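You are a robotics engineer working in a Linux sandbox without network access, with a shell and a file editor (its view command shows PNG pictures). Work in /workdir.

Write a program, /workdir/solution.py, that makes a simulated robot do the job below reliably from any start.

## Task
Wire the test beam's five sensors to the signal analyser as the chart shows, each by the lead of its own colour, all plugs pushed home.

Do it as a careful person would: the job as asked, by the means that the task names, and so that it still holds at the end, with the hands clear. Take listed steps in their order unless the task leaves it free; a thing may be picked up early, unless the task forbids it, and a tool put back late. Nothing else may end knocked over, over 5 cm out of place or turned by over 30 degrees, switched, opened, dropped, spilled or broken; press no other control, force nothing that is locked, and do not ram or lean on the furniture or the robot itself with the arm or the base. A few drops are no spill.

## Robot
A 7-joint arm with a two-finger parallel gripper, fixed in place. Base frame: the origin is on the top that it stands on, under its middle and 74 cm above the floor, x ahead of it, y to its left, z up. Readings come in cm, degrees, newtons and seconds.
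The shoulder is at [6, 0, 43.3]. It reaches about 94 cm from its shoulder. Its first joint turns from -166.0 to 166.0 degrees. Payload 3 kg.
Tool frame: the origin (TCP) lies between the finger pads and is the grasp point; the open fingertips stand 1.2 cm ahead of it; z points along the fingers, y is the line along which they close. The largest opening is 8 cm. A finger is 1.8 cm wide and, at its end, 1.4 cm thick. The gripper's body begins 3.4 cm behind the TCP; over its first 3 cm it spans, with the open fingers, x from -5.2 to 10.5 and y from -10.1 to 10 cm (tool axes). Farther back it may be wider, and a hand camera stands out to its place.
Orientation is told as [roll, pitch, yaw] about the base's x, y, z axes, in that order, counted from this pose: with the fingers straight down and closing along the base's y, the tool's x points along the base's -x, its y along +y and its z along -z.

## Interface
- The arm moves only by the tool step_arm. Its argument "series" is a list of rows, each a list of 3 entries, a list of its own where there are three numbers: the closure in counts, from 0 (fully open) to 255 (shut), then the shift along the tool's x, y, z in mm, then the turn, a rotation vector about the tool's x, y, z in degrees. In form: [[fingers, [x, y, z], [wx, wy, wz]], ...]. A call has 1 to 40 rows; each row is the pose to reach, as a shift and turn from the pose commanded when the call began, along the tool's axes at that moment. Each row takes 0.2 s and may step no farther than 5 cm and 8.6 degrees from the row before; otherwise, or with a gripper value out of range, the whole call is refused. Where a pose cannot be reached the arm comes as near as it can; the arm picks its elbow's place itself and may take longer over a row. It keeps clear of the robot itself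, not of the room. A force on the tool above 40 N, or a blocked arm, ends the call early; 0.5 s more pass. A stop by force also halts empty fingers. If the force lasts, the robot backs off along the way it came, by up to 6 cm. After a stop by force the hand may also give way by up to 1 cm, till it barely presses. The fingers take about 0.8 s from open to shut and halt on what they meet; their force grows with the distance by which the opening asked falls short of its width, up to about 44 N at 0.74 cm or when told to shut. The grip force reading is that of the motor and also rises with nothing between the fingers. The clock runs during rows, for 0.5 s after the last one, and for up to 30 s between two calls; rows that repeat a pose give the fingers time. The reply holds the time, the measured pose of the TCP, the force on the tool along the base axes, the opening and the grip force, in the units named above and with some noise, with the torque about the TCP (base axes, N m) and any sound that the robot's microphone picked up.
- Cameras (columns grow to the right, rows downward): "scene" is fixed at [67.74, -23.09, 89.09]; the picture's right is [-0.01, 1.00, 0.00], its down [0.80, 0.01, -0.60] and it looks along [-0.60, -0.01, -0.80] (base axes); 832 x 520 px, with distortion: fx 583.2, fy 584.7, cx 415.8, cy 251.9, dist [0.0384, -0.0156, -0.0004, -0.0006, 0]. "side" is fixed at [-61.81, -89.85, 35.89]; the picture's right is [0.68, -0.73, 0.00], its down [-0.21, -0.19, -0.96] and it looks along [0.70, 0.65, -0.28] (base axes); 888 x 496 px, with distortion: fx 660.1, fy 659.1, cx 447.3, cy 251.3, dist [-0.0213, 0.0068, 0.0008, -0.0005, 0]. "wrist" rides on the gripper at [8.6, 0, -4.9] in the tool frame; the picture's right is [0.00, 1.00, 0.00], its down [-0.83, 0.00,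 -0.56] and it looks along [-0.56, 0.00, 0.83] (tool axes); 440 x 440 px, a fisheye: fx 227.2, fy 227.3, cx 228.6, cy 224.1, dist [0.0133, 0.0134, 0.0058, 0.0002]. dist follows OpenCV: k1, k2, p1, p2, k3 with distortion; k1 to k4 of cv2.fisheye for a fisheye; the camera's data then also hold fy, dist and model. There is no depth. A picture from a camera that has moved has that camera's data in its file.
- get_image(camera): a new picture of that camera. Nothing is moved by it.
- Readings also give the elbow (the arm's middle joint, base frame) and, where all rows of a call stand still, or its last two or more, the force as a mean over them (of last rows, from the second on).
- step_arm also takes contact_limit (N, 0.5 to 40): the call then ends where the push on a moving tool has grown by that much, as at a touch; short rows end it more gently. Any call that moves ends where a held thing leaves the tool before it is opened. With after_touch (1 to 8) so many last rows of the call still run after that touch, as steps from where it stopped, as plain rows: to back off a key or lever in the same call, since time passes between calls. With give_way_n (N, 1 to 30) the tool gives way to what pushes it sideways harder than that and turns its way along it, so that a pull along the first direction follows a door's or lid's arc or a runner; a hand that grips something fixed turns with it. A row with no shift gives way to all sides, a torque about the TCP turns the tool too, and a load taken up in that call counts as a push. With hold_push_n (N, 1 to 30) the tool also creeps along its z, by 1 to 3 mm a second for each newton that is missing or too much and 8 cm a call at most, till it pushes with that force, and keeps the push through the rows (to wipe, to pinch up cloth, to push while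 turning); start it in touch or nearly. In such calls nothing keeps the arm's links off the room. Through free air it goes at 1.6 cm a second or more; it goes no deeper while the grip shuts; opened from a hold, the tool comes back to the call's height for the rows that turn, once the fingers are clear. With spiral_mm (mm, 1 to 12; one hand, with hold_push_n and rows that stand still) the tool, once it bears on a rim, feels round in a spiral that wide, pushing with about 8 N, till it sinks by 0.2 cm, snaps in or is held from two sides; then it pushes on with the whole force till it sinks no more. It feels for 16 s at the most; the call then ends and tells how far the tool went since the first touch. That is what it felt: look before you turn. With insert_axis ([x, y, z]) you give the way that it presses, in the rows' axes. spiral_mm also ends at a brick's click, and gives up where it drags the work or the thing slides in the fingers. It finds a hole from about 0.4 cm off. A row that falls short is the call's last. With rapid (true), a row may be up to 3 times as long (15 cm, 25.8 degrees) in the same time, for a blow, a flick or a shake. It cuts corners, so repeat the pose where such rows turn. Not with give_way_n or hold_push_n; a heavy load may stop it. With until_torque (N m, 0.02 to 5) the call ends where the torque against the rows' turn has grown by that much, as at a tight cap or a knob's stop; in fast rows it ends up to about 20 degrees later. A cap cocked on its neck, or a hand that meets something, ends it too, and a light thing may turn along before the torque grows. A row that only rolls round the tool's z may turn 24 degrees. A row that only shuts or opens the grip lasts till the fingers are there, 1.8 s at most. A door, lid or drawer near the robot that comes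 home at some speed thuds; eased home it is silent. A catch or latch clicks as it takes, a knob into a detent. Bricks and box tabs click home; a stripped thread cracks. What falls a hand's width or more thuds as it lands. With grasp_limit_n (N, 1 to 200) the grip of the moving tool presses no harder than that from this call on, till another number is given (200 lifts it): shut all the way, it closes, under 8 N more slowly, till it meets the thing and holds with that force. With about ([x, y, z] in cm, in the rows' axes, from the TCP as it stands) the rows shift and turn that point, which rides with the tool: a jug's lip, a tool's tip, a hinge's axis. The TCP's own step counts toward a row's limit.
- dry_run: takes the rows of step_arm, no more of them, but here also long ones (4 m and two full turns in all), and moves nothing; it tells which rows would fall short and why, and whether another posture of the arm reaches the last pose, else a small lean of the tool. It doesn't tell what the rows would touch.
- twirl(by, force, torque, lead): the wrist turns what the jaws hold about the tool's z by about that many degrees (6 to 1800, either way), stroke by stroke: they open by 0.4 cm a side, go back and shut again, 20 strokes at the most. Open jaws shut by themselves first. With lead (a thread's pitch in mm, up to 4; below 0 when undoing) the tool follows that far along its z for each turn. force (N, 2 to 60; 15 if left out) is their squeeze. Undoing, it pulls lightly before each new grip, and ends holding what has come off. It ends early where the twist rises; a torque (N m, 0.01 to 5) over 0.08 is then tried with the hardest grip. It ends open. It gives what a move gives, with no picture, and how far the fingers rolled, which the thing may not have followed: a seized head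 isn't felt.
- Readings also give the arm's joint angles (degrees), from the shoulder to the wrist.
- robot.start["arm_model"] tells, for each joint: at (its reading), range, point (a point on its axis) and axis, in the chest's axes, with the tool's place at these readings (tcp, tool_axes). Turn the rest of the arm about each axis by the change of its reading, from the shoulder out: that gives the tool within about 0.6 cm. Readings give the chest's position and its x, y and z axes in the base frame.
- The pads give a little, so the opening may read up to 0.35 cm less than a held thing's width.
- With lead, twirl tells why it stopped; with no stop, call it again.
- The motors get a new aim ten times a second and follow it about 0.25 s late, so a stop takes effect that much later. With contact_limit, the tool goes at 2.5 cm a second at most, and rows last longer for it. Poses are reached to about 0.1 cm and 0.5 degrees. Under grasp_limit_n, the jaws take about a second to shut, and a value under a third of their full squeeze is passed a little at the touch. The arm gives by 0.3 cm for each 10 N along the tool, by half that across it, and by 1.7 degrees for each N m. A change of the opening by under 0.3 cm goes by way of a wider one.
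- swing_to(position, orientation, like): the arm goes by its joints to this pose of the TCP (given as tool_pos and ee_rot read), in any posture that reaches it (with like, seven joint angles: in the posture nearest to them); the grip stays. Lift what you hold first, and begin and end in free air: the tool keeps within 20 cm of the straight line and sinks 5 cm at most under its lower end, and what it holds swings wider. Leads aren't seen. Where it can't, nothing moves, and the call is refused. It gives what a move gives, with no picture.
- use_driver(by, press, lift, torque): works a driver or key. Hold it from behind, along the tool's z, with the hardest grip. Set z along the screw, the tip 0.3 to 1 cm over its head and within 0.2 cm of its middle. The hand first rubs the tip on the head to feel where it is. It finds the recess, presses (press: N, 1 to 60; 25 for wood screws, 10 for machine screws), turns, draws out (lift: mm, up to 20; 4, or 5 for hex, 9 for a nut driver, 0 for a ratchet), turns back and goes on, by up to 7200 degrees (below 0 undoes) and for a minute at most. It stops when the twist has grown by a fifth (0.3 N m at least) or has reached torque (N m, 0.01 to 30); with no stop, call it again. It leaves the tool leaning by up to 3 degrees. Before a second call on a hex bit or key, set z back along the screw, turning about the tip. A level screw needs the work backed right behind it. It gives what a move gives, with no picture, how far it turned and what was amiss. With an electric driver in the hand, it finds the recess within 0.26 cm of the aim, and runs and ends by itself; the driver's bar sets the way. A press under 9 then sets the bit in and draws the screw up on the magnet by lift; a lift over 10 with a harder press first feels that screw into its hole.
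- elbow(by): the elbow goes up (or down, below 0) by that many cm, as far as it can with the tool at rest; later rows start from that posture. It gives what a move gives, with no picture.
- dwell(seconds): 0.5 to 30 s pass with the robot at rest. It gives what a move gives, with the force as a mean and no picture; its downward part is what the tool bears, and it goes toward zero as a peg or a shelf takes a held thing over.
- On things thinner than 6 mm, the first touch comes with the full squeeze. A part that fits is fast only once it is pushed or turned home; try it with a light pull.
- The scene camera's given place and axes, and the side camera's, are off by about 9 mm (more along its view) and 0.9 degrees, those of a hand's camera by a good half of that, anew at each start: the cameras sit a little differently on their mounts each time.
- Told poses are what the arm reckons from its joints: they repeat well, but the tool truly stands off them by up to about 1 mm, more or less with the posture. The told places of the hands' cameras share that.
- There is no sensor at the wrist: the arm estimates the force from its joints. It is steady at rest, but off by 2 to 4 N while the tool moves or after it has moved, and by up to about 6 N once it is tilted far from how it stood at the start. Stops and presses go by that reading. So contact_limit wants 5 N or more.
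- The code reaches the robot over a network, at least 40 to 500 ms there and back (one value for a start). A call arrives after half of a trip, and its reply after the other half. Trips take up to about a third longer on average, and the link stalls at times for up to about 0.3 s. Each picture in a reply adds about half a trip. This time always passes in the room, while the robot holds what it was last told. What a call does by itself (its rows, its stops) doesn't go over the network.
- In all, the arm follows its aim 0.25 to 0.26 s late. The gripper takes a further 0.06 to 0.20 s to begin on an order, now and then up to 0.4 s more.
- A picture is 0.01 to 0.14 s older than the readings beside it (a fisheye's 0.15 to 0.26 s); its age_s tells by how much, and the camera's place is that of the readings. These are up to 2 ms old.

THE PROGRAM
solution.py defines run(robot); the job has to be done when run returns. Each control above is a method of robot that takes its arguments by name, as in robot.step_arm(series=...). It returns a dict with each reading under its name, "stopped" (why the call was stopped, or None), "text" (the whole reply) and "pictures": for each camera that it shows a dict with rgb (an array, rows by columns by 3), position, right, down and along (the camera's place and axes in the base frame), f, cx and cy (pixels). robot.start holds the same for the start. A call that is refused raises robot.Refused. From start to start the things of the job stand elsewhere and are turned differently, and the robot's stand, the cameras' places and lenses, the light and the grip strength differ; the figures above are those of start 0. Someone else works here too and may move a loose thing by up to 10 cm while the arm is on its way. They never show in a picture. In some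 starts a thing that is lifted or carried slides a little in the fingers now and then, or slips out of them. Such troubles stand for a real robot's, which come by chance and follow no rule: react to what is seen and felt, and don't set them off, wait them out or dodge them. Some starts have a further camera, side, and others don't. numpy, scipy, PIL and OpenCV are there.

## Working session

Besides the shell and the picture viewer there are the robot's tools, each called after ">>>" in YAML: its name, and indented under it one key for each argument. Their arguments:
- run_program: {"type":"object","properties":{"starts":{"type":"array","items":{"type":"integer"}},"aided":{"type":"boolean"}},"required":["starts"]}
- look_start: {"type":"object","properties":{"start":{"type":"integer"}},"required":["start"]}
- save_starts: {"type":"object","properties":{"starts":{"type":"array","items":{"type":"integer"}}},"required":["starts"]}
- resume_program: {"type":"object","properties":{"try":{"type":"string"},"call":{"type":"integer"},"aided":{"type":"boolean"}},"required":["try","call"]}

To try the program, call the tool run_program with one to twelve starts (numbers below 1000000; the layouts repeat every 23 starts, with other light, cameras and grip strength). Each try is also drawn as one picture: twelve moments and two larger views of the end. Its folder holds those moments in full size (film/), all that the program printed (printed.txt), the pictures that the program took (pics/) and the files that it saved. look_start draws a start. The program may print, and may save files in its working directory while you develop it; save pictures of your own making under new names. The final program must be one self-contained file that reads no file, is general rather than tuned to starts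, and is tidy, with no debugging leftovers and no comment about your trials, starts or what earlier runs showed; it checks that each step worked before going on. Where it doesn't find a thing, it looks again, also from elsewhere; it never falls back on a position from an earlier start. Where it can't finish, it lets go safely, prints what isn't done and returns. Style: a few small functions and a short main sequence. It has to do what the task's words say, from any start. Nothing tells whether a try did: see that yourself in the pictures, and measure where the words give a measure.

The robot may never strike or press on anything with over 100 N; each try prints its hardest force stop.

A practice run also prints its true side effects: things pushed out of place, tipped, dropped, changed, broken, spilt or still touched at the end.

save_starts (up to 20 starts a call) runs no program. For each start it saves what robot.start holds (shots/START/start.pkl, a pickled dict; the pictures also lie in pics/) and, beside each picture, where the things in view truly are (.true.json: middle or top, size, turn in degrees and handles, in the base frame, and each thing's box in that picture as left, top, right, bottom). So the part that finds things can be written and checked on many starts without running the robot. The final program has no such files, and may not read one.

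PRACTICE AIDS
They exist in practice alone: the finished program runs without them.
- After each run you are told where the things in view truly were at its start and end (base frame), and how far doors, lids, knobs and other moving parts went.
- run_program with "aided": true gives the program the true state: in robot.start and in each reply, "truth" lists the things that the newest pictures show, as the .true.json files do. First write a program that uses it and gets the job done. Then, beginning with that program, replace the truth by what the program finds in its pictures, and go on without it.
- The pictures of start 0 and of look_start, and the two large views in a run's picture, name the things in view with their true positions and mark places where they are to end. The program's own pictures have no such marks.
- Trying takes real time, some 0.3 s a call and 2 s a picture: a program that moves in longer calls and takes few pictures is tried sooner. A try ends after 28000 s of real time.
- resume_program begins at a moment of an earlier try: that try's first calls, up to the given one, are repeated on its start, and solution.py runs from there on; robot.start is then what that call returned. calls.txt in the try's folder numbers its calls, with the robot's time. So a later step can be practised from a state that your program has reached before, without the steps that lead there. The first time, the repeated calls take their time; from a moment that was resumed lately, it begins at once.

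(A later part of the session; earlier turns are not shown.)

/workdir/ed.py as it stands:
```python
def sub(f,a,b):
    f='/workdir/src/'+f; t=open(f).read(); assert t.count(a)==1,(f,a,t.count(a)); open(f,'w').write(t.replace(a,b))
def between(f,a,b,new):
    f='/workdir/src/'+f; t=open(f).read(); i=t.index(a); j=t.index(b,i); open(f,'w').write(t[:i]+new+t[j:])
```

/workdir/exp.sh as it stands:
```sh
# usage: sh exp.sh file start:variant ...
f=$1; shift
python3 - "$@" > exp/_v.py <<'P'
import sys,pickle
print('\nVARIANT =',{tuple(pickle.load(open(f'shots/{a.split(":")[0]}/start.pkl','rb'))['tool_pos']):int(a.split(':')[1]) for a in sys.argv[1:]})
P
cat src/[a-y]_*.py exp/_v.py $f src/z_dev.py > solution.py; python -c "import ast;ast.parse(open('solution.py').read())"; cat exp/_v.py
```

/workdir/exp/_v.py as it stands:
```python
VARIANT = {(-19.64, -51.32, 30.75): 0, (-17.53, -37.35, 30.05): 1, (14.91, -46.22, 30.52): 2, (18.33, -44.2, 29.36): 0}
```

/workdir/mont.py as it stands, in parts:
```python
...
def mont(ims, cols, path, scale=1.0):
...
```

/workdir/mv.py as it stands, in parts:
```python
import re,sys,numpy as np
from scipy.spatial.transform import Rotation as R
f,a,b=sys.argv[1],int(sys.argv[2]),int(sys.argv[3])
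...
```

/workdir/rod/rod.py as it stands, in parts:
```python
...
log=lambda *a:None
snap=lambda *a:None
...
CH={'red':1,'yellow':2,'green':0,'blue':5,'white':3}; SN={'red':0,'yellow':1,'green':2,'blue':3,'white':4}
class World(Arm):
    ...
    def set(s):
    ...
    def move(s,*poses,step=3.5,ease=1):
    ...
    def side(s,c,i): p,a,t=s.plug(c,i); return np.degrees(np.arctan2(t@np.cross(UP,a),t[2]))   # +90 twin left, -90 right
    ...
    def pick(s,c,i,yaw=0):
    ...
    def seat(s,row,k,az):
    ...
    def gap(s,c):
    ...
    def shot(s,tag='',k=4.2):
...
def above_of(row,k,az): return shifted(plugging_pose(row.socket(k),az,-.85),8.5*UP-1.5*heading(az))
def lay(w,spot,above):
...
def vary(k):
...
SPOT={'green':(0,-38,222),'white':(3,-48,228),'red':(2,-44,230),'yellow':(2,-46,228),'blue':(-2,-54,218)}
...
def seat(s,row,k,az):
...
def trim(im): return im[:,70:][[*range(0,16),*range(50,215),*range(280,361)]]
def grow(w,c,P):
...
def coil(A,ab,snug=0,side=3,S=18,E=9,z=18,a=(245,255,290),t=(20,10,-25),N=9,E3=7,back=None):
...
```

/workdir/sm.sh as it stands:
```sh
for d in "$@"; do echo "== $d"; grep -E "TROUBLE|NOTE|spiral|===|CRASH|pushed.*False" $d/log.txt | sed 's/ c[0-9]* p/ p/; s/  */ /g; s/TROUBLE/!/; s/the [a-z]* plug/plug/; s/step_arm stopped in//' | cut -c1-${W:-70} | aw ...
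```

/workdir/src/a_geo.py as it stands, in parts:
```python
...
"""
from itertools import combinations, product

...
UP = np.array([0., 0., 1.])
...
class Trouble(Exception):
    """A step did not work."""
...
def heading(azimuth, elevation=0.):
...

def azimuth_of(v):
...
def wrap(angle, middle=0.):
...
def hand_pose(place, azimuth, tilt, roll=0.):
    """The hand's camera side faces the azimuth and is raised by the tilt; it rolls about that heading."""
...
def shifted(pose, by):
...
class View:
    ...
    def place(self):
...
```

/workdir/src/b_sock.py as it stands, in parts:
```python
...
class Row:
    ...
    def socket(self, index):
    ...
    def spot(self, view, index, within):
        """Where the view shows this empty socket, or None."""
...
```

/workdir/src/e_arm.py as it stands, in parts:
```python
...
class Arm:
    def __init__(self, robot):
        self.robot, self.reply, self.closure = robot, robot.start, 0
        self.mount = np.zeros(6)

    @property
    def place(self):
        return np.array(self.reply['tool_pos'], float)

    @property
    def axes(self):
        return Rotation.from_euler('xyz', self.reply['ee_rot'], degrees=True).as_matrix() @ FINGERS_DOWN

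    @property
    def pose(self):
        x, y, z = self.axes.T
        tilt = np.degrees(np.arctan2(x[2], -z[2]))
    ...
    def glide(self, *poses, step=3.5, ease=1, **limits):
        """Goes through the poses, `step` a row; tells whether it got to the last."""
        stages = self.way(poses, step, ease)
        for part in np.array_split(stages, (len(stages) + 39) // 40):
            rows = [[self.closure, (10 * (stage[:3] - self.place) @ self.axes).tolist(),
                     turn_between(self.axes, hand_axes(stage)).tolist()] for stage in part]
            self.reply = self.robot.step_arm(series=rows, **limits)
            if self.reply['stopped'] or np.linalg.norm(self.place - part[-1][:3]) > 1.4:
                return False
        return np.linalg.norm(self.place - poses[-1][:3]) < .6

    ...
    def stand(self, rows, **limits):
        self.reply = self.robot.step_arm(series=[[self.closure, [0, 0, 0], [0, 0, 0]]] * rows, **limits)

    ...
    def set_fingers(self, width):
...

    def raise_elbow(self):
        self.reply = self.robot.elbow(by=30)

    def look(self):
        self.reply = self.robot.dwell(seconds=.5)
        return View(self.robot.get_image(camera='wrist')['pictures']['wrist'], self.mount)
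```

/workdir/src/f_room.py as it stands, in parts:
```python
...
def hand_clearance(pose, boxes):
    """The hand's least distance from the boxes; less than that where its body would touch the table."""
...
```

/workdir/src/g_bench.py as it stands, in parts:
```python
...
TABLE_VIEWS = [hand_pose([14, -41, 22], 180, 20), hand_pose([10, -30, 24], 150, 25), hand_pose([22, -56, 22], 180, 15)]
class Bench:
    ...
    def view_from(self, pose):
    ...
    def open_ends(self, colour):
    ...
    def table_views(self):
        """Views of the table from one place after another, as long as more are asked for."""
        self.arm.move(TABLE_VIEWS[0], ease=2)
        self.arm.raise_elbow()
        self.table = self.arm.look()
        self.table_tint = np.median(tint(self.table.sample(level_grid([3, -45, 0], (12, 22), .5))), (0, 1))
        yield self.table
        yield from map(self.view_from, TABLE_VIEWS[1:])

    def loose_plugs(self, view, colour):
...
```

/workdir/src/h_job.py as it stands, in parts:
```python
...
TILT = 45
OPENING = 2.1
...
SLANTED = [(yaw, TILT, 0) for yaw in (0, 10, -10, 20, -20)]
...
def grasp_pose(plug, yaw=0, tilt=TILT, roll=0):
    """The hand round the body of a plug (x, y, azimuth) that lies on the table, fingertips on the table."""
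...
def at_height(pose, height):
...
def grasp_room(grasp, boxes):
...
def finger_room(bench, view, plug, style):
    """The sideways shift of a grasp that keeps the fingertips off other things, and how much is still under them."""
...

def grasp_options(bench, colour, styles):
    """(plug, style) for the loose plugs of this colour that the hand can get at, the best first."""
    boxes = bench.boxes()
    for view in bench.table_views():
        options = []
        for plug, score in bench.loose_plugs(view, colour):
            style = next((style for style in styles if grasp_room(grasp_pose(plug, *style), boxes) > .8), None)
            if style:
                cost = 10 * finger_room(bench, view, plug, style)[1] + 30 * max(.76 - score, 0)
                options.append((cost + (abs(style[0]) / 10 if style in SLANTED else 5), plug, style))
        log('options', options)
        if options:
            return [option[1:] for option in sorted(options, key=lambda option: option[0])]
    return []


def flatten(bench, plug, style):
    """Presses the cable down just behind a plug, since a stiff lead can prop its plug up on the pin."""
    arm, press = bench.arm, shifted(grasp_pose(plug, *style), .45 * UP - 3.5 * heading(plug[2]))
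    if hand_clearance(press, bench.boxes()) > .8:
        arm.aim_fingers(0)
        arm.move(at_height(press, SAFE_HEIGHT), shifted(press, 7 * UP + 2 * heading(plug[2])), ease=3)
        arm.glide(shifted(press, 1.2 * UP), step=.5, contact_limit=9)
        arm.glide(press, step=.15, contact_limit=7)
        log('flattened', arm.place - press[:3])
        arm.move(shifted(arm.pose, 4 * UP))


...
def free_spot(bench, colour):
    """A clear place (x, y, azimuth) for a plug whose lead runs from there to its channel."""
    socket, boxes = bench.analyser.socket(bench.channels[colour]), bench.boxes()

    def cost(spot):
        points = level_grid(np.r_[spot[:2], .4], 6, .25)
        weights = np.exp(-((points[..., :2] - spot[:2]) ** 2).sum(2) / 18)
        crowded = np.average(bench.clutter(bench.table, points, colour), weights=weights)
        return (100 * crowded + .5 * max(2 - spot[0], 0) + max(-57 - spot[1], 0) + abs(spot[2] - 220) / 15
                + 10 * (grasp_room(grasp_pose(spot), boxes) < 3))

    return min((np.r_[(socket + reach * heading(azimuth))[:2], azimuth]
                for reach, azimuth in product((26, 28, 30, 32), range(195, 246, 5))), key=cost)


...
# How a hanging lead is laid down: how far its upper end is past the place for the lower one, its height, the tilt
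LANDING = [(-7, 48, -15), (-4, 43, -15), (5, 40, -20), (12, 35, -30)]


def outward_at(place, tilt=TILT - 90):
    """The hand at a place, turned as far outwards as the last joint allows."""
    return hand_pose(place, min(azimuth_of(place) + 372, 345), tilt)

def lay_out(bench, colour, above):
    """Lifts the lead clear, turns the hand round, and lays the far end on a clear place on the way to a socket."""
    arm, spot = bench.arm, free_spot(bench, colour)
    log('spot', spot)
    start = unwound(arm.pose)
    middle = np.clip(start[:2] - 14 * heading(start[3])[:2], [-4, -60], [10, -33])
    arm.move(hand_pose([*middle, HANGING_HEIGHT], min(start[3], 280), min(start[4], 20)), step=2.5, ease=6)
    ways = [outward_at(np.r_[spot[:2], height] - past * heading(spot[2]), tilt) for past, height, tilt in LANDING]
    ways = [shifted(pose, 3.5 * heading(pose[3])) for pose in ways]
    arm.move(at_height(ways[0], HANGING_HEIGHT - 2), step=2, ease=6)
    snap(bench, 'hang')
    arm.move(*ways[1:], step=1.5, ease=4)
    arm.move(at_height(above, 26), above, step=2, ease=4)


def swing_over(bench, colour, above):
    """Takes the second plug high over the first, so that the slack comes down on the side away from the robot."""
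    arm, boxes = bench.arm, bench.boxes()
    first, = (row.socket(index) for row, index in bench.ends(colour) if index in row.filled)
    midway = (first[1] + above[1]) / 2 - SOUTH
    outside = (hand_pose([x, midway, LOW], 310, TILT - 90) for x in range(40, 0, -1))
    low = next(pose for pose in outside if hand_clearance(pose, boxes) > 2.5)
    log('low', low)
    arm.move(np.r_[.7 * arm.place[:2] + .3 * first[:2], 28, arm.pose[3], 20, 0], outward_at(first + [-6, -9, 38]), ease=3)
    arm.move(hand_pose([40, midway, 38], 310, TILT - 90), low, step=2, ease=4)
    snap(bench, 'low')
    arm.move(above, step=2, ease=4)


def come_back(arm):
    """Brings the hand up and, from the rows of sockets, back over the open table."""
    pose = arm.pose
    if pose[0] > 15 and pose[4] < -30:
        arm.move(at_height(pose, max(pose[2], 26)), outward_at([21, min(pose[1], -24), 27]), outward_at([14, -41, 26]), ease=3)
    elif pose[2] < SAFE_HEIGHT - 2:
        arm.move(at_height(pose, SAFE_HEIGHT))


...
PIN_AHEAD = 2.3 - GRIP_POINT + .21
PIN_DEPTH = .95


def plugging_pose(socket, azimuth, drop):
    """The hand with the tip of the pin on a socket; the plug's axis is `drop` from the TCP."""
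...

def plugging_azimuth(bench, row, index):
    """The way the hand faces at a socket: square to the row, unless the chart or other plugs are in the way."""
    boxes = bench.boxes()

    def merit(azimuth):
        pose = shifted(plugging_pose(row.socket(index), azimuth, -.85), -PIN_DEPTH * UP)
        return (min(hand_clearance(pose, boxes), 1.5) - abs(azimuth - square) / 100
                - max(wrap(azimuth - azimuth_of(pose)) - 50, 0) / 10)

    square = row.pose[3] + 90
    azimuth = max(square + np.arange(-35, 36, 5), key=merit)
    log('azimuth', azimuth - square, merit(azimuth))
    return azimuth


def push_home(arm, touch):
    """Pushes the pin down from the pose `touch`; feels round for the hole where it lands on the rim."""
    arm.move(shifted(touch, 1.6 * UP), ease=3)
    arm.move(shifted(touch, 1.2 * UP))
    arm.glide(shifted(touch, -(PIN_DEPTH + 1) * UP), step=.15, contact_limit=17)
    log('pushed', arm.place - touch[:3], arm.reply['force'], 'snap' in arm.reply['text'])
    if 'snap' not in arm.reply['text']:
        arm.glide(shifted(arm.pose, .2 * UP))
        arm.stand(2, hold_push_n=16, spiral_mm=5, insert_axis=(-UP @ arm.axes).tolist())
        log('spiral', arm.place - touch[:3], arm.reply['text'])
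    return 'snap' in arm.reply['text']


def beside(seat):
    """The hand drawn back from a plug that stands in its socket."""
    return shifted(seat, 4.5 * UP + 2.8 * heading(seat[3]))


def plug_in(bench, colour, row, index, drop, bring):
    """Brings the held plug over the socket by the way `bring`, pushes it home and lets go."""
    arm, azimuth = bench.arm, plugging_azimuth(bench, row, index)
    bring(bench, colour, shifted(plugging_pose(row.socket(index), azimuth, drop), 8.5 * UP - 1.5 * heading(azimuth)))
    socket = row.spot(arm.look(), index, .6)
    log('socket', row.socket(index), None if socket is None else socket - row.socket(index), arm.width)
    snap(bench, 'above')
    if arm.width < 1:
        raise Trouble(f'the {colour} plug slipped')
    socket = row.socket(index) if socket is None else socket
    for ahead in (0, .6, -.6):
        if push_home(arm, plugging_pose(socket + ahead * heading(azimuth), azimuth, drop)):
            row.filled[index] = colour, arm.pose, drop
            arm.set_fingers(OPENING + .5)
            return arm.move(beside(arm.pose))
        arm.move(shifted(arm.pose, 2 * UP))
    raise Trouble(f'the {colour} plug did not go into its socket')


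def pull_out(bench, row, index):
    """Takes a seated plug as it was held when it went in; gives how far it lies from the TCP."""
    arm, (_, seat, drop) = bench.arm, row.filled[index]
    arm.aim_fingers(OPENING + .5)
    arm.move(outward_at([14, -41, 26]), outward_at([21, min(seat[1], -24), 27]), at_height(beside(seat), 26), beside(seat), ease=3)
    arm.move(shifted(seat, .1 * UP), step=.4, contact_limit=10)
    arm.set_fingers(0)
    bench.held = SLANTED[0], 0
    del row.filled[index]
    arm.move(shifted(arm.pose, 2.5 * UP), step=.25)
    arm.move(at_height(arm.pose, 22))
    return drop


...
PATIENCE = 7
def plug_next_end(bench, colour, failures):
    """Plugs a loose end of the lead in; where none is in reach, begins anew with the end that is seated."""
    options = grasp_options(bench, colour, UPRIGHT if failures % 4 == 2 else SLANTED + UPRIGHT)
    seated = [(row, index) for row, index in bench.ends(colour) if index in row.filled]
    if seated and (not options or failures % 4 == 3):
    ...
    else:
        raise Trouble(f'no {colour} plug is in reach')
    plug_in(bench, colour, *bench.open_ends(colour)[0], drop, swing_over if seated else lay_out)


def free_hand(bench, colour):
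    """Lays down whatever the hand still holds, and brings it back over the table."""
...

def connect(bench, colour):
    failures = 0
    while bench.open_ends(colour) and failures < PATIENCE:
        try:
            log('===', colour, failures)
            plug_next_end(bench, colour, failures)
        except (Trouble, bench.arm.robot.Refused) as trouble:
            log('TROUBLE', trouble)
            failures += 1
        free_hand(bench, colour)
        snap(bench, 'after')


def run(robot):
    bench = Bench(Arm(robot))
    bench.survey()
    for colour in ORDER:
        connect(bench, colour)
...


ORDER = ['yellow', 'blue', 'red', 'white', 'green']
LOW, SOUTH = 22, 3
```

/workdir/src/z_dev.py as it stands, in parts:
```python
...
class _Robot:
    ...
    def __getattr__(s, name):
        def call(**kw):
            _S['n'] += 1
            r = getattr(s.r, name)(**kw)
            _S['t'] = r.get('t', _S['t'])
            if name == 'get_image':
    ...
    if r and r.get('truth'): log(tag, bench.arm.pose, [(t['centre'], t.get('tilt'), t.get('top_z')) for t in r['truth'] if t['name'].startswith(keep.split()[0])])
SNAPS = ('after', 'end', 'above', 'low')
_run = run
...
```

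```bash
cd /workdir/rod && cat > c12.py <<'E'
from rod import *
def one(a):
    k,b,snug=a; w=None; o=f'{a}'; P=vary(k)
    for c in ['green','red','yellow','white','blue']:
        w=grow(w,c,P); i=0 if w.side(c,0)<0 else 1; az=w.analyser.pose[3]+450
        w.pick(c,i); lay(w,np.array({**SPOT,'green':(3,-44,236)}[c],float),above_of(w.analyser,CH[c],az)); w.seat(w.analyser,CH[c],az); come_back(w); o+=f' | {c[0]} {w.cover:.1f}'
        w.pick(c,1-i); bb=b if c in('green','red') else min(b,385 if c!='blue' else 370); ab=above_of(w.beam,SN[c],bb); w.pull=0
        w.move(at_height(w.pose,11),*coil(w.analyser.socket(CH[c]),ab,snug,5,back=[6,0,0]),step=2.5,ease=3)
        o+=f' F{w.pull:.1f}'; w.seat(w.beam,SN[c],bb); come_back(w); o+=f' {w.cover:.1f}'; w.shot(f'{a}')
    return o+' gaps '+' '.join(f'{w.gap(c):.1f}' for c in w.colours),w.film
if __name__=='__main__':
    R=Pool(2).map(one,[(k,b,s) for b,s in ((395,33),(360,33)) for k in range(3)],1)
    for o,_ in R: print(o)
    mont([trim(f) for _,F in R for f in F],5,'/workdir/v/c.png',1)
E
nohup python c12.py > c12.out 2>&1 &
cd /workdir && cp -r src src_014 && python - <<'E'
from ed import *
# ---- arm: sounds
sub('e_arm.py','''        self.robot, self.reply, self.closure = robot, robot.start, 0
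        self.mount = np.zeros(6)
''','''        self.robot, self.reply, self.closure = robot, robot.start, 0
        self.mount = np.zeros(6)
        self.sounds = set()

    def call(self, control, **arguments):
        self.reply = control(**arguments)
        self.sounds.update(re.findall(r'\\b(?:snap|pop)\\b', self.reply['text']))

    def heard(self, sound):
        """Whether there was this sound since it was last asked for."""
        heard = sound in self.sounds
        self.sounds.discard(sound)
        return heard
''')
sub('e_arm.py','self.reply = self.robot.step_arm(series=rows, **limits)','self.call(self.robot.step_arm, series=rows, **limits)')
sub('e_arm.py','self.reply = self.robot.step_arm(series=[[self.closure, [0, 0, 0], [0, 0, 0]]] * rows, **limits)','self.call(self.robot.step_arm, series=[[self.closure, [0, 0, 0], [0, 0, 0]]] * rows, **limits)')
sub('e_arm.py','''    def raise_elbow(self):
        self.reply = self.robot.elbow(by=30)

''','')
sub('e_arm.py','self.reply = self.robot.dwell(seconds=.5)','self.call(self.robot.dwell, seconds=.5)')
sub('a_geo.py','from itertools import','import re\nfrom itertools import')
sub('g_bench.py','''        self.arm.move(TABLE_VIEWS[0], ease=2)
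        self.arm.raise_elbow()
        self.table = self.arm.look()
''','''        self.table = self.view_from(TABLE_VIEWS[0])
''')
# ---- grasp choice
between('h_job.py','def grasp_options','def flatten','''def twin_on_left(plug, plugs):
    """Held by such a plug, a lead hangs with a twist that makes its other end land on its pin."""
    return any(.5 < (other[:2] - plug[:2]) @ heading(plug[2] + 90)[:2] < 7 for other, _ in plugs)


def grasp_options(bench, colour, styles):
    """(plug, style) for the loose plugs of this colour that the hand can get at, the best first."""
    boxes = bench.boxes()
    for view in bench.table_views():
        options, plugs = [], bench.loose_plugs(view, colour)
        for plug, score in plugs:
            style = next((style for style in styles if grasp_room(grasp_pose(plug, *style), boxes) > .8), None)
            if style:
                cost = (10 * finger_room(bench, view, plug, style)[1] + 30 * max(.76 - score, 0)
                        + (abs(style[0]) / 10 if style in SLANTED else 5) + 2.5 * twin_on_left(plug, plugs))
                options.append((cost, plug, style))
        log('options', options)
        if options:
            return [option[1:] for option in sorted(options, key=lambda option: option[0])]
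    return []


''')
sub('h_job.py','''                + 10 * (grasp_room(grasp_pose(spot), boxes) < 3))
''','''                + 10 * (grasp_room(grasp_pose(spot), boxes) < 3) + max(np.linalg.norm(spot[:2] - socket[:2]) - 32, 0) / 4)
''')
sub('h_job.py','product((26, 28, 30, 32), range(195, 246, 5))','product(range(26, 37, 2), range(195, 246, 5))')
sub('h_job.py','arm.move(at_height(above, 26), above, step=2, ease=4)','arm.move(at_height(shifted(above, 4 * heading(spot[2])), 24), above, step=2, ease=4)')
between('h_job.py','def swing_over','def come_back','''def clear_of(boxes, pose):
    """The pose, drawn towards the robot as far as the chart asks for."""
    drawn = (shifted(pose, [-back, 0, 0]) for back in range(9))
    return next((pose for pose in drawn if hand_clearance(pose, boxes) > 1.5), pose)


def lead_round(bench, colour, above):
    """Takes the second plug round the first one, so that the slack comes to lie away from the robot."""
    arm, first = bench.arm, bench.analyser.socket(bench.channels[colour]) * [1, 1, 0]
    way = [hand_pose(first + place, azimuth, tilt) for place, azimuth, tilt in ROUND]
    if first[1] + SNUG > above[1] + 1:
        way.append(hand_pose([above[0] + 5, first[1] + SNUG, above[2]], 350, TILT - 90))
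    way = [clear_of(bench.boxes(), pose) for pose in way + [shifted(above, [6, 0, 0])]]
    log('round', way)
    arm.move(at_height(arm.pose, 11), *way[:3], step=2.5, ease=3)
    snap(bench, 'low')
    arm.move(*way[3:], above, step=2.5, ease=3)


''')
sub('h_job.py','''(12, 35, -30)]
''','''(12, 35, -30)]
# The way round a lead's first plug: the place as counted from its socket, the azimuth, the tilt
ROUND = [([-11, -22, 16], 240, 25), ([7, -18, 18], 245, 20), ([9, -4, 18], 255, 10), ([7, 9, 18], 290, -25)]
# The way goes on till it is this far from the first plug, which draws the slack out
SNUG = 33
''')
between('h_job.py','def plugging_azimuth','def beside','''def plugging_azimuth(bench, row, index):
    """The way the hand faces at a socket; at the sensors it is turned so that the cable points to the analyser."""
    boxes = bench.boxes()

    def merit(azimuth):
        pose = shifted(plugging_pose(row.socket(index), azimuth, -.85), -PIN_DEPTH * UP)
        return (min(hand_clearance(pose, boxes), 1.5) - abs(azimuth - wanted) / 100
                - max(wrap(azimuth - azimuth_of(pose)) - 45, 0) / 10)

    square = row.pose[3] + 90
    wanted = square + 35 * (row is bench.beam)
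    azimuth = max(square + np.arange(-35, 36, 5), key=merit)
    log('azimuth', azimuth - square, merit(azimuth))
    return azimuth


def sweep(arm, touch, way):
    """Wipes the pin across the socket, to move a cable that lies on it."""
    skim = shifted(touch, .22 * UP)
    arm.move(shifted(skim, 2 * UP - 2 * way), ease=2)
    arm.glide(shifted(skim, -2 * way), step=.4, contact_limit=8)
    arm.glide(shifted(skim, 2.2 * way), skim, step=.4, contact_limit=8)


def push_home(arm, touch):
    """Pushes the pin down from the pose `touch`; feels round for the hole where it lands on the rim."""
    arm.heard('snap')
    arm.glide(shifted(touch, -(PIN_DEPTH + 1) * UP), step=.15, contact_limit=17)
    log('pushed', arm.place - touch[:3], arm.reply['force'], 'snap' in arm.sounds)
    if 'snap' not in arm.sounds and abs(arm.place[2] - touch[2] + .15) < .25:
        arm.glide(shifted(arm.pose, .2 * UP), contact_limit=15)
        arm.stand(2, hold_push_n=16, spiral_mm=5, insert_axis=(-UP @ arm.axes).tolist())
        log('spiral', arm.place - touch[:3], 'snap' in arm.sounds)
    return arm.heard('snap')


''')
between('h_job.py','    for ahead in (0, .6, -.6):','def pull_out','''    touch = plugging_pose(socket, azimuth, drop)
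    arm.move(shifted(touch, 2.2 * UP), ease=3)
    arm.glide(shifted(touch, 1.2 * UP), step=.4, contact_limit=10)
    for way in (0, 90, 180, 270, None):
        if push_home(arm, touch):
            row.filled[index] = colour, arm.pose, drop
            arm.set_fingers(OPENING + .5)
            return arm.move(beside(arm.pose))
        arm.glide(shifted(arm.pose, 2.5 * UP), step=.3, contact_limit=25)
        snap(bench, 'stuck')
        if way is not None and arm.width > 1:
            sweep(arm, touch, heading(way))
    raise Trouble(f'the {colour} plug did not go into its socket')


''')
sub('h_job.py','swing_over if seated','lead_round if seated')
between('h_job.py','def connect','def run','''def connect(bench, colour):
    failures = 0
    for _ in range(PATIENCE):
        if not bench.open_ends(colour):
            return
        try:
            log('===', colour, failures)
            plug_next_end(bench, colour, failures)
        except (Trouble, bench.arm.robot.Refused) as trouble:
            log('TROUBLE', trouble)
            failures += 1
        free_hand(bench, colour)
        snap(bench, 'after')


''')
sub('h_job.py','for colour in ORDER:','for colour in sorted(bench.channels, key=bench.channels.get):')
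sub('h_job.py','''

ORDER = ['yellow', 'blue', 'red', 'white', 'green']
LOW, SOUTH = 22, 3''','')
sub('z_dev.py',"            _S['n'] += 1\n","            _S['n'] += 1\n            if _S['t'] > LIMIT: raise SystemError('time limit')\n")
sub('z_dev.py',"SNAPS = ('after', 'end', 'above', 'low')","SNAPS = ('after', 'end', 'above', 'low', 'stuck'); LIMIT = 480")
E
sh mk.sh; tail -c 1500 src/h_job.py; grep -h "heard" runs/014_start0/log.txt | head -3 | cut -c1-200;  grep -h -o "heard.*" runs/01[34]*/moves.txt | sort | uniq -c
```

```text
1010 solution.py
   drop = pick_up(bench, colour, plug, style)
    else:
        raise Trouble(f'no {colour} plug is in reach')
    plug_in(bench, colour, *bench.open_ends(colour)[0], drop, lead_round if seated else lay_out)


def free_hand(bench, colour):
    """Lays down whatever the hand still holds, and brings it back over the table."""
    arm = bench.arm
    try:
        come_back(arm)
        if arm.closure == 255 and arm.width > .2:
            lay_down(bench, colour)
            come_back(arm)
    except (Trouble, arm.robot.Refused) as trouble:
        log('TROUBLE in free_hand', trouble)
        arm.set_fingers(OPENING + .5)
        arm.glide(shifted(arm.pose, 10 * UP))


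def connect(bench, colour):
    failures = 0
    for _ in range(PATIENCE):
        if not bench.open_ends(colour):
            return
        try:
            log('===', colour, failures)
            plug_next_end(bench, colour, failures)
        except (Trouble, bench.arm.robot.Refused) as trouble:
            log('TROUBLE', trouble)
            failures += 1
        free_hand(bench, colour)
        snap(bench, 'after')


def run(robot):
    bench = Bench(Arm(robot))
    bench.survey()
    for colour in sorted(bench.channels, key=bench.channels.get):
        connect(bench, colour)
    for pose in ([14, -41, 28], 180, 20), ([24, -24, 30], 175, 30), ([28, 0, 30], 180, 35), ([24, -24, 30], 175, 30):
        bench.view_from(hand_pose(*pose))
    bench.arm.move(hand_pose([10, -45, 30], 180, 0))
    snap(bench, 'end')

[133 c59 p14] NOTE step_arm None ['heard: pop']
[744 c317 p63] NOTE step_arm None ['heard: pop']
[749 c318 p63] NOTE step_arm None ['heard: pop']
     40 heard: pop']
     96 heard: snap']
      4 heard: thud']
```

```bash
cd /workdir && python - <<'E'
from ed import *
sub('h_job.py','wanted = square + 35 * (row is bench.beam)','wanted = square + SENSOR_TURN * (row is bench.beam)')
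sub('h_job.py','PIN_DEPTH = .95\n','PIN_DEPTH = .95\nSENSOR_TURN = 35\n')
E
cat > exp/e2.py <<'E'
_r0 = run
def run(robot):
    global SENSOR_TURN
    SENSOR_TURN = [35, 0][VARIANT[tuple(robot.start['tool_pos'])]]
    _r0(robot)
E
sh exp.sh exp/e2.py 0:0 12:0 2:1 22:0
```

```text
VARIANT = {(-19.64, -51.32, 30.75): 0, (-17.53, -37.35, 30.05): 0, (14.91, -46.22, 30.52): 1, (18.33, -44.2, 29.36): 0}
```

>>> run_program:
  starts: [0,12,2,22]
  aided: true

```text
start 0: the program ran to its end; ended at 312 s after 174 calls; force stops 0; side effects: none; picture: runs/015_start0/film.png
truly, at the start (base frame, cm): red lead middle [-7.1, -31.8, 0.3]; red plug middle [-8.8, -18.9, 0.7], turned 180.0 degrees; red plug middle [-4.8, -18.9, 0.7], turned 0.0 degrees; yellow lead middle [9.3, -60.9, 0.3]; yellow plug middle [-3.6, -62.9, 0.7], turned -90.0 degrees; yellow plug middle [-3.6, -58.9, 0.7], turned 90.0 degrees; green lead middle [0.0, -31.9, 0.3]; green plug middle [-2.0, -18.9, 0.7], turned 180.0 degrees; green plug middle [1.9, -18.9, 0.7], turned 0.0 degrees; blue lead middle [11.5, -51.8, 0.3]; blue plug middle [-1.1, -55.0, 0.7], turned -85.0 degrees; blue plug middle [-1.5, -51.0, 0.7], turned 96.0 degrees; white lead middle [7.1, -33.2, 0.3]; white plug middle [5.0, -20.2, 0.7], turned 180.0 degrees; white plug middle [8.9, -20.3, 0.7], turned 0.0 degrees
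truly, at the end (base frame, cm): red lead middle [14.7, -25.7, 6.0]; red plug middle [23.0, -20.3, 6.5], turned 150.0 degrees; red plug middle [2.0, -38.1, 0.7], turned 164.0 degrees; yellow lead middle [9.3, -60.9, 0.3]; yellow plug middle [-3.6, -62.9, 0.7], turned -90.0 degrees; yellow plug middle [-3.6, -58.9, 0.7], turned 90.0 degrees; green lead middle [25.1, -8.5, 5.8]; green plug middle [22.9, -16.3, 6.5], turned 176.0 degrees; green plug middle [22.5, 3.4, 6.9], turned 169.0 degrees; blue lead middle [11.5, -51.7, 0.3]; blue plug middle [-1.1, -55.0, 0.7], turned -85.0 degrees; blue plug middle [-1.1, -52.1, 0.7], turned 111.0 degrees; white lead middle [6.9, -34.4, 0.3]; white plug middle [5.0, -20.3, 0.7], turned 0.0 degrees; white plug middle [7.7, -23.1, 0.7], turned -168.0 degrees; signal analyser middle [23.2, -26.3, 2.6], turned -89.0 degrees

start 12: the program ran to its end; ended at 326 s after 174 calls; force stops 0; side effects: none; picture: runs/015_start12/film.png
truly, at the start (base frame, cm): red lead middle [-7.1, -31.8, 0.3]; red plug middle [-8.8, -18.9, 0.7], turned 180.0 degrees; red plug middle [-4.8, -18.9, 0.7], turned 0.0 degrees; yellow lead middle [9.3, -60.9, 0.3]; yellow plug middle [-3.6, -62.9, 0.7], turned -90.0 degrees; yellow plug middle [-3.6, -58.9, 0.7], turned 90.0 degrees; green lead middle [0.0, -31.9, 0.3]; green plug middle [-2.0, -18.9, 0.7], turned 180.0 degrees; green plug middle [1.9, -18.9, 0.7], turned 0.0 degrees; blue lead middle [11.5, -51.8, 0.3]; blue plug middle [-1.0, -55.1, 0.7], turned -84.0 degrees; blue plug middle [-1.5, -51.2, 0.7], turned 96.0 degrees; white lead middle [7.1, -31.8, 0.3]; white plug middle [4.8, -18.9, 0.7], turned 180.0 degrees; white plug middle [8.8, -18.9, 0.7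], turned 0.0 degrees
truly, at the end (base frame, cm): red lead middle [9.7, -19.8, 3.4]; red plug middle [22.7, -19.3, 6.5], turned 144.0 degrees; red plug middle [-2.7, -34.0, 0.7], turned -80.0 degrees; yellow lead middle [9.3, -60.9, 0.3]; yellow plug middle [-3.6, -62.9, 0.7], turned -90.0 degrees; yellow plug middle [-3.6, -58.9, 0.7], turned 90.0 degrees; green lead middle [26.0, -8.5, 6.4]; green plug middle [23.0, -15.3, 6.5], turned 162.0 degrees; green plug middle [22.6, 3.5, 7.0], turned -158.0 degrees; blue lead middle [11.2, -51.1, 0.3]; blue plug middle [-1.1, -55.2, 0.7], turned -85.0 degrees; blue plug middle [-2.1, -49.3, 0.7], turned 99.0 degrees; white lead middle [6.3, -31.3, 0.3]; white plug middle [4.4, -18.9, 0.7], turned 1.0 degrees; white plug middle [5.9, -18.3, 0.7], turned 5.0 degrees; signal analyser middle [22.3, -25.3, 2.6], turned -94.0 degrees

start 2: the program ran to its end; ended at 357 s after 186 calls; force stops 1, the hardest at 40 N; side effects: none; picture: runs/015_start2/film.png
truly, at the start (base frame, cm): red lead middle [-7.2, -32.1, 0.3]; red plug middle [-8.9, -19.2, 0.7], turned 180.0 degrees; red plug middle [-4.9, -19.2, 0.7], turned 0.0 degrees; yellow lead middle [15.2, -61.5, 0.3]; yellow plug middle [2.2, -63.1, 0.7], turned -92.0 degrees; yellow plug middle [2.4, -59.1, 0.7], turned 88.0 degrees; green lead middle [0.0, -31.9, 0.3]; green plug middle [-2.0, -18.9, 0.7], turned 180.0 degrees; green plug middle [1.9, -18.9, 0.7], turned 0.0 degrees; blue lead middle [11.9, -52.9, 0.3]; blue plug middle [-0.9, -55.0, 0.7], turned -89.0 degrees; blue plug middle [-1.0, -51.1, 0.7], turned 91.0 degrees; white lead middle [7.1, -31.8, 0.3]; white plug middle [4.8, -18.9, 0.7], turned 180.0 degrees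; white plug middle [8.8, -18.9, 0.7], turned 0.0 degrees; signal analyser middle [22.7, -25.5, 2.6], turned -89.0 degrees
truly, at the end (base frame, cm): red lead middle [9.0, -23.8, 3.0]; red plug middle [22.5, -19.6, 6.5], turned 147.0 degrees; red plug middle [-1.4, -40.0, 0.7], turned 104.0 degrees; yellow lead middle [15.2, -61.5, 0.3]; yellow plug middle [2.2, -63.1, 0.7], turned -92.0 degrees; yellow plug middle [2.4, -59.1, 0.7], turned 88.0 degrees; green lead middle [24.3, -8.1, 6.0]; green plug middle [22.4, -15.5, 6.5], turned 171.0 degrees; green plug middle [22.4, 3.4, 7.0], turned 153.0 degrees; blue lead middle [12.0, -52.7, 0.3]; blue plug middle [-0.8, -54.2, 0.7], turned -97.0 degrees; blue plug middle [-0.8, -51.0, 0.7], turned 95.0 degrees; white lead middle [6.7, -31.7, 0.3]; white plug middle [2.3, -18.9, 0.7], turned 14.0 degrees; white plug middle [8.6, -18.7, 0.7], turned 0.0 degrees; signal analyser middle [22.7, -25.5, 2.6], turned -89.0 degrees

start 22: the program ran to its end; ended at 485 s after 214 calls; force stops 0; side effects: none; picture: runs/015_start22/film.png
truly, at the start (base frame, cm): red lead middle [-7.1, -31.8, 0.3]; red plug middle [-8.8, -18.9, 0.7], turned 180.0 degrees; red plug middle [-4.8, -18.9, 0.7], turned 0.0 degrees; yellow lead middle [9.3, -60.9, 0.3]; yellow plug middle [-3.6, -62.9, 0.7], turned -90.0 degrees; yellow plug middle [-3.6, -58.9, 0.7], turned 90.0 degrees; green lead middle [0.0, -31.9, 0.3]; green plug middle [-2.0, -18.9, 0.7], turned 180.0 degrees; green plug middle [1.9, -18.9, 0.7], turned 0.0 degrees; blue lead middle [15.2, -50.6, 0.3]; blue plug middle [3.7, -56.6, 0.7], turned -71.0 degrees; blue plug middle [2.4, -52.9, 0.7], turned 109.0 degrees; white lead middle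 [7.1, -29.8, 0.3]; white plug middle [5.0, -16.9, 0.7], turned 179.0 degrees; white plug middle [8.9, -17.0, 0.7], turned 0.0 degrees; signal analyser middle [23.3, -24.5, 2.6], turned -89.0 degrees
truly, at the end (base frame, cm): red lead middle [24.1, -5.2, 7.0]; red plug middle [23.2, -18.5, 6.5], turned 149.0 degrees; red plug middle [22.5, 13.0, 6.9], turned 129.0 degrees; yellow lead middle [23.0, -9.9, 8.5]; yellow plug middle [23.3, -22.5, 6.5], turned 146.0 degrees; yellow plug middle [22.5, 8.2, 6.9], turned 109.0 degrees; green lead middle [25.3, -7.4, 5.7]; green plug middle [23.1, -14.5, 6.5], turned 168.0 degrees; green plug middle [22.5, 3.4, 6.9], turned 165.0 degrees; blue lead middle [15.3, -50.6, 0.3]; blue plug middle [3.8, -56.5, 0.7], turned -74.0 degrees; blue plug middle [2.4, -52.9, 0.7], turned 109.0 degrees; white lead middle [7.0, -29.8, 0.3]; white plug middle [5.5, -16.8, 0.7], turned 23.0 degrees; white plug middle [7.2, -17.2, 0.7], turned 10.0 degrees; signal analyser middle [23.3, -24.5, 2.6], turned -89.0 degrees
truly, parts that move: desk lamp switch slides from 0 (shut) to 2 (open) mm: -0 at the start, -0 to -0 on the way, -0 at the end
```

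```bash
cd /workdir; cat rod/c12.out; N=1500 W=110 sh sm.sh runs/015_start*; grep -h -A14 CRASH runs/015_start0/log.txt | cut -c1-160 | tail -8
```

```text
(0, 395, 33) | g 9.0 F0.4 7.2 | r 0.5 F0.3 9.0 | y 3.1 F0.3 0.4 | w 3.0 F0.3 1.2 | b 5.8 F0.2 0.4 gaps 6.2 6.2 5.6 7.3 6.1
(1, 395, 33) | g 9.0 F0.2 6.7 | r 0.6 F0.3 9.0 | y 3.1 F0.3 0.4 | w 3.0 F0.2 1.5 | b 5.1 F0.3 1.3 gaps 6.5 5.8 4.7 7.3 6.5
(2, 395, 33) | g 9.0 F0.2 8.0 | r 0.9 F0.2 9.0 | y 3.1 F0.3 0.4 | w 3.0 F0.2 0.4 | b 5.1 F0.3 0.4 gaps 6.1 6.0 6.2 7.3 5.4
(0, 360, 33) | g 9.0 F0.4 5.5 | r 0.6 F0.3 9.0 | y 3.1 F0.3 5.9 | w 2.9 F0.3 0.4 | b 5.5 F0.4 0.4 gaps 6.2 5.9 5.4 6.9 5.9
(1, 360, 33) | g 9.0 F0.2 8.7 | r 0.8 F0.3 9.0 | y 3.2 F0.3 5.7 | w 3.0 F0.3 1.2 | b 6.9 F0.3 2.0 gaps 6.5 4.6 4.7 6.9 6.3
(2, 360, 33) | g 9.0 F0.2 7.5 | r 0.8 F0.2 9.0 | y 3.6 F0.3 2.7 | w 3.1 F0.2 1.7 | b 5.0 F0.3 0.6 gaps 6.1 5.8 5.0 6.7 5.3
== runs/015_start0
[36 p6] === green 0 | [102 p11] === green 0 | [165 p17] === red 0 | [228 p22] === red 0 | [269 p25] ! a pose is out of reach | [283 p26] === red 1 | [285 p26] ! a pose is out of reach | [285 p27] === red 2 | [286 p27] ! a pose is out of reach | [286 p28] === red 3 | [287 p28] ! a pose is out of reach | [287 p29] === red 4 | [288 p29] ! a pose is out of reach | [288 p30] === red 5 | [289 p30] ! a pose is out of reach | [289 p31] === yellow 0 | [290 p31] ! a pose is out of reach | [290 p32] === yellow 1 | [291 p32] ! a pose is out of reach | [291 p33] === yellow 2 | [292 p33] ! a pose is out of reach | [292 p34] === yellow 3 | [293 p34] ! a pose is out of reach | [293 p35] === yellow 4 | [294 p35] ! a pose is out of reach | [294 p36] === yellow 5 | [296 p36] ! a pose is out of reach | [296 p37] === yellow 6 | [297 p37] ! a pose is out of reach | [297 p38] === white 0 | [298 p38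] ! a pose is out of reach | [298 p39] === white 1 | [299 p39] ! a pose is out of reach | [299 p40] === white 2 | [300 p40] ! a pose is out of reach | [300 p41] === white 3 | [301 p41] ! a pose is out of reach | [301 p42] === white 4 | [302 p42] ! a pose is out of reach | [302 p43] === white 5 | [303 p43] ! a pose is out of reach | [303 p44] === white 6 | [304 p44] ! a pose is out of reach | [304 p45] === blue 0 | [305 p45] ! a pose is out of reach | [305 p46] === blue 1 | [306 p46] ! a pose is out of reach | [306 p47] === blue 2 | [307 p47] ! a pose is out of reach | [307 p48] === blue 3 | [308 p48] ! a 
== runs/015_start12
[38 p6] === green 0 | [104 p11] === green 0 | [169 p17] === red 0 | [235 p22] === red 0 | [277 p25] ! a pose is out of reach | [291 p26] === red 1 | [294 p26] ! a pose is out of reach | [294 p27] === red 2 | [295 p27] ! a pose is out of reach | [295 p28] === red 3 | [296 p28] ! a pose is out of reach | [296 p29] === red 4 | [297 p29] ! a pose is out of reach | [297 p30] === red 5 | [298 p30] ! a pose is out of reach | [298 p31] === yellow 0 | [300 p31] ! a pose is out of reach | [300 p32] === yellow 1 | [301 p32] ! a pose is out of reach | [301 p33] === yellow 2 | [302 p33] ! a pose is out of reach | [302 p34] === yellow 3 | [303 p34] ! a pose is out of reach | [303 p35] === yellow 4 | [304 p35] ! a pose is out of reach | [304 p36] === yellow 5 | [306 p36] ! a pose is out of reach | [306 p37] === yellow 6 | [307 p37] ! a pose is out of reach | [307 p38] === white 0 | [308 p38] ! a pose is out of reach | [308 p39] === white 1 | [309 p39] ! a pose is out of reach | [309 p40] === white 2 | [311 p40] ! a pose is out of reach | [311 p41] === white 3 | [312 p41] ! a pose is out of reach | [312 p42] === white 4 | [313 p42] ! a pose is out of reach | [313 p43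] === white 5 | [314 p43] ! a pose is out of reach | [314 p44] === white 6 | [316 p44] ! a pose is out of reach | [316 p45] === blue 0 | [317 p45] ! a pose is out of reach | [317 p46] === blue 1 | [318 p46] ! a pose is out of reach | [318 p47] === blue 2 | [320 p47] ! a pose is out of reach | [320 p48] === blue 3 | [321 p48] ! a 
== runs/015_start2
[37 p6] === green 0 | [105 p11] === green 0 | [129 p13] ! plug is not where it was | [131 p14] === green 1 | [196 p20] === red 0 | [263 p25] === red 0 | [306 p28] ! a pose is out of reach | [320 p29] === red 1 | [322 p29] ! a pose is out of reach | [322 p30] === red 2 | [324 p30] ! a pose is out of reach | [324 p31] === red 3 | [325 p31] ! a pose is out of reach | [325 p32] === red 4 | [326 p32] ! a pose is out of reach | [326 p33] === red 5 | [328 p33] ! a pose is out of reach | [328 p34] === yellow 0 | [329 p34] ! a pose is out of reach | [329 p35] === yellow 1 | [330 p35] ! a pose is out of reach | [330 p36] === yellow 2 | [332 p36] ! a pose is out of reach | [332 p37] === yellow 3 | [333 p37] ! a pose is out of reach | [333 p38] === yellow 4 | [334 p38] ! a pose is out of reach | [334 p39] === yellow 5 | [336 p39] ! a pose is out of reach | [336 p40] === yellow 6 | [337 p40] ! a pose is out of reach | [337 p41] === white 0 | [338 p41] ! a pose is out of reach | [338 p42] === white 1 | [340 p42] ! a pose is out of reach | [340 p43] === white 2 | [341 p43] ! a pose is out of reach | [341 p44] === white 3 | [342 p44] ! a pose is out of reach | [342 p45] === white 4 | [344 p45] ! a pose is out of reach | [344 p46] === white 5 | [345 p46] ! a pose is out of reach | [345 p47] === white 6 | [346 p47] ! a pose is out of reach | [346 p48] === blue 0 | [348 p48] ! a pose is out of reach | [348 p49] === blue 1 | [349 p49] ! a pose is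 out of reach | [349 p50] === blue 2 | [350 p50] !
== runs/015_start22
[34 p6] === green 0 | [99 p11] === green 0 | [163 p17] === red 0 | [226 p22] === red 0 | [291 p28] === yellow 0 | [352 p33] === yellow 0 | [414 p39] === white 0 | [433 p41] ! the fingers did not get round plug | [435 p42] === white 1 | [462 p44] ! the fingers did not get round plug | [464 p45] === white 2 | [485 p48] CRASH Traceback (most recent call last): | 
  File "solution.py", line 969, in run
    bench.view_from(hand_pose(*pose))
    ~~~~~~~~~~~~~~~^^^^^^^^^^^^^^^^^^
  File "solution.py", line 539, in view_from
    self.arm.move(pose, ease=2)
    ~~~~~~~~~~~~~^^^^^^^^^^^^^^
  File "solution.py", line 454, in move
    raise Trouble(self.reply['stopped'] or 'a pose is out of reach')
```

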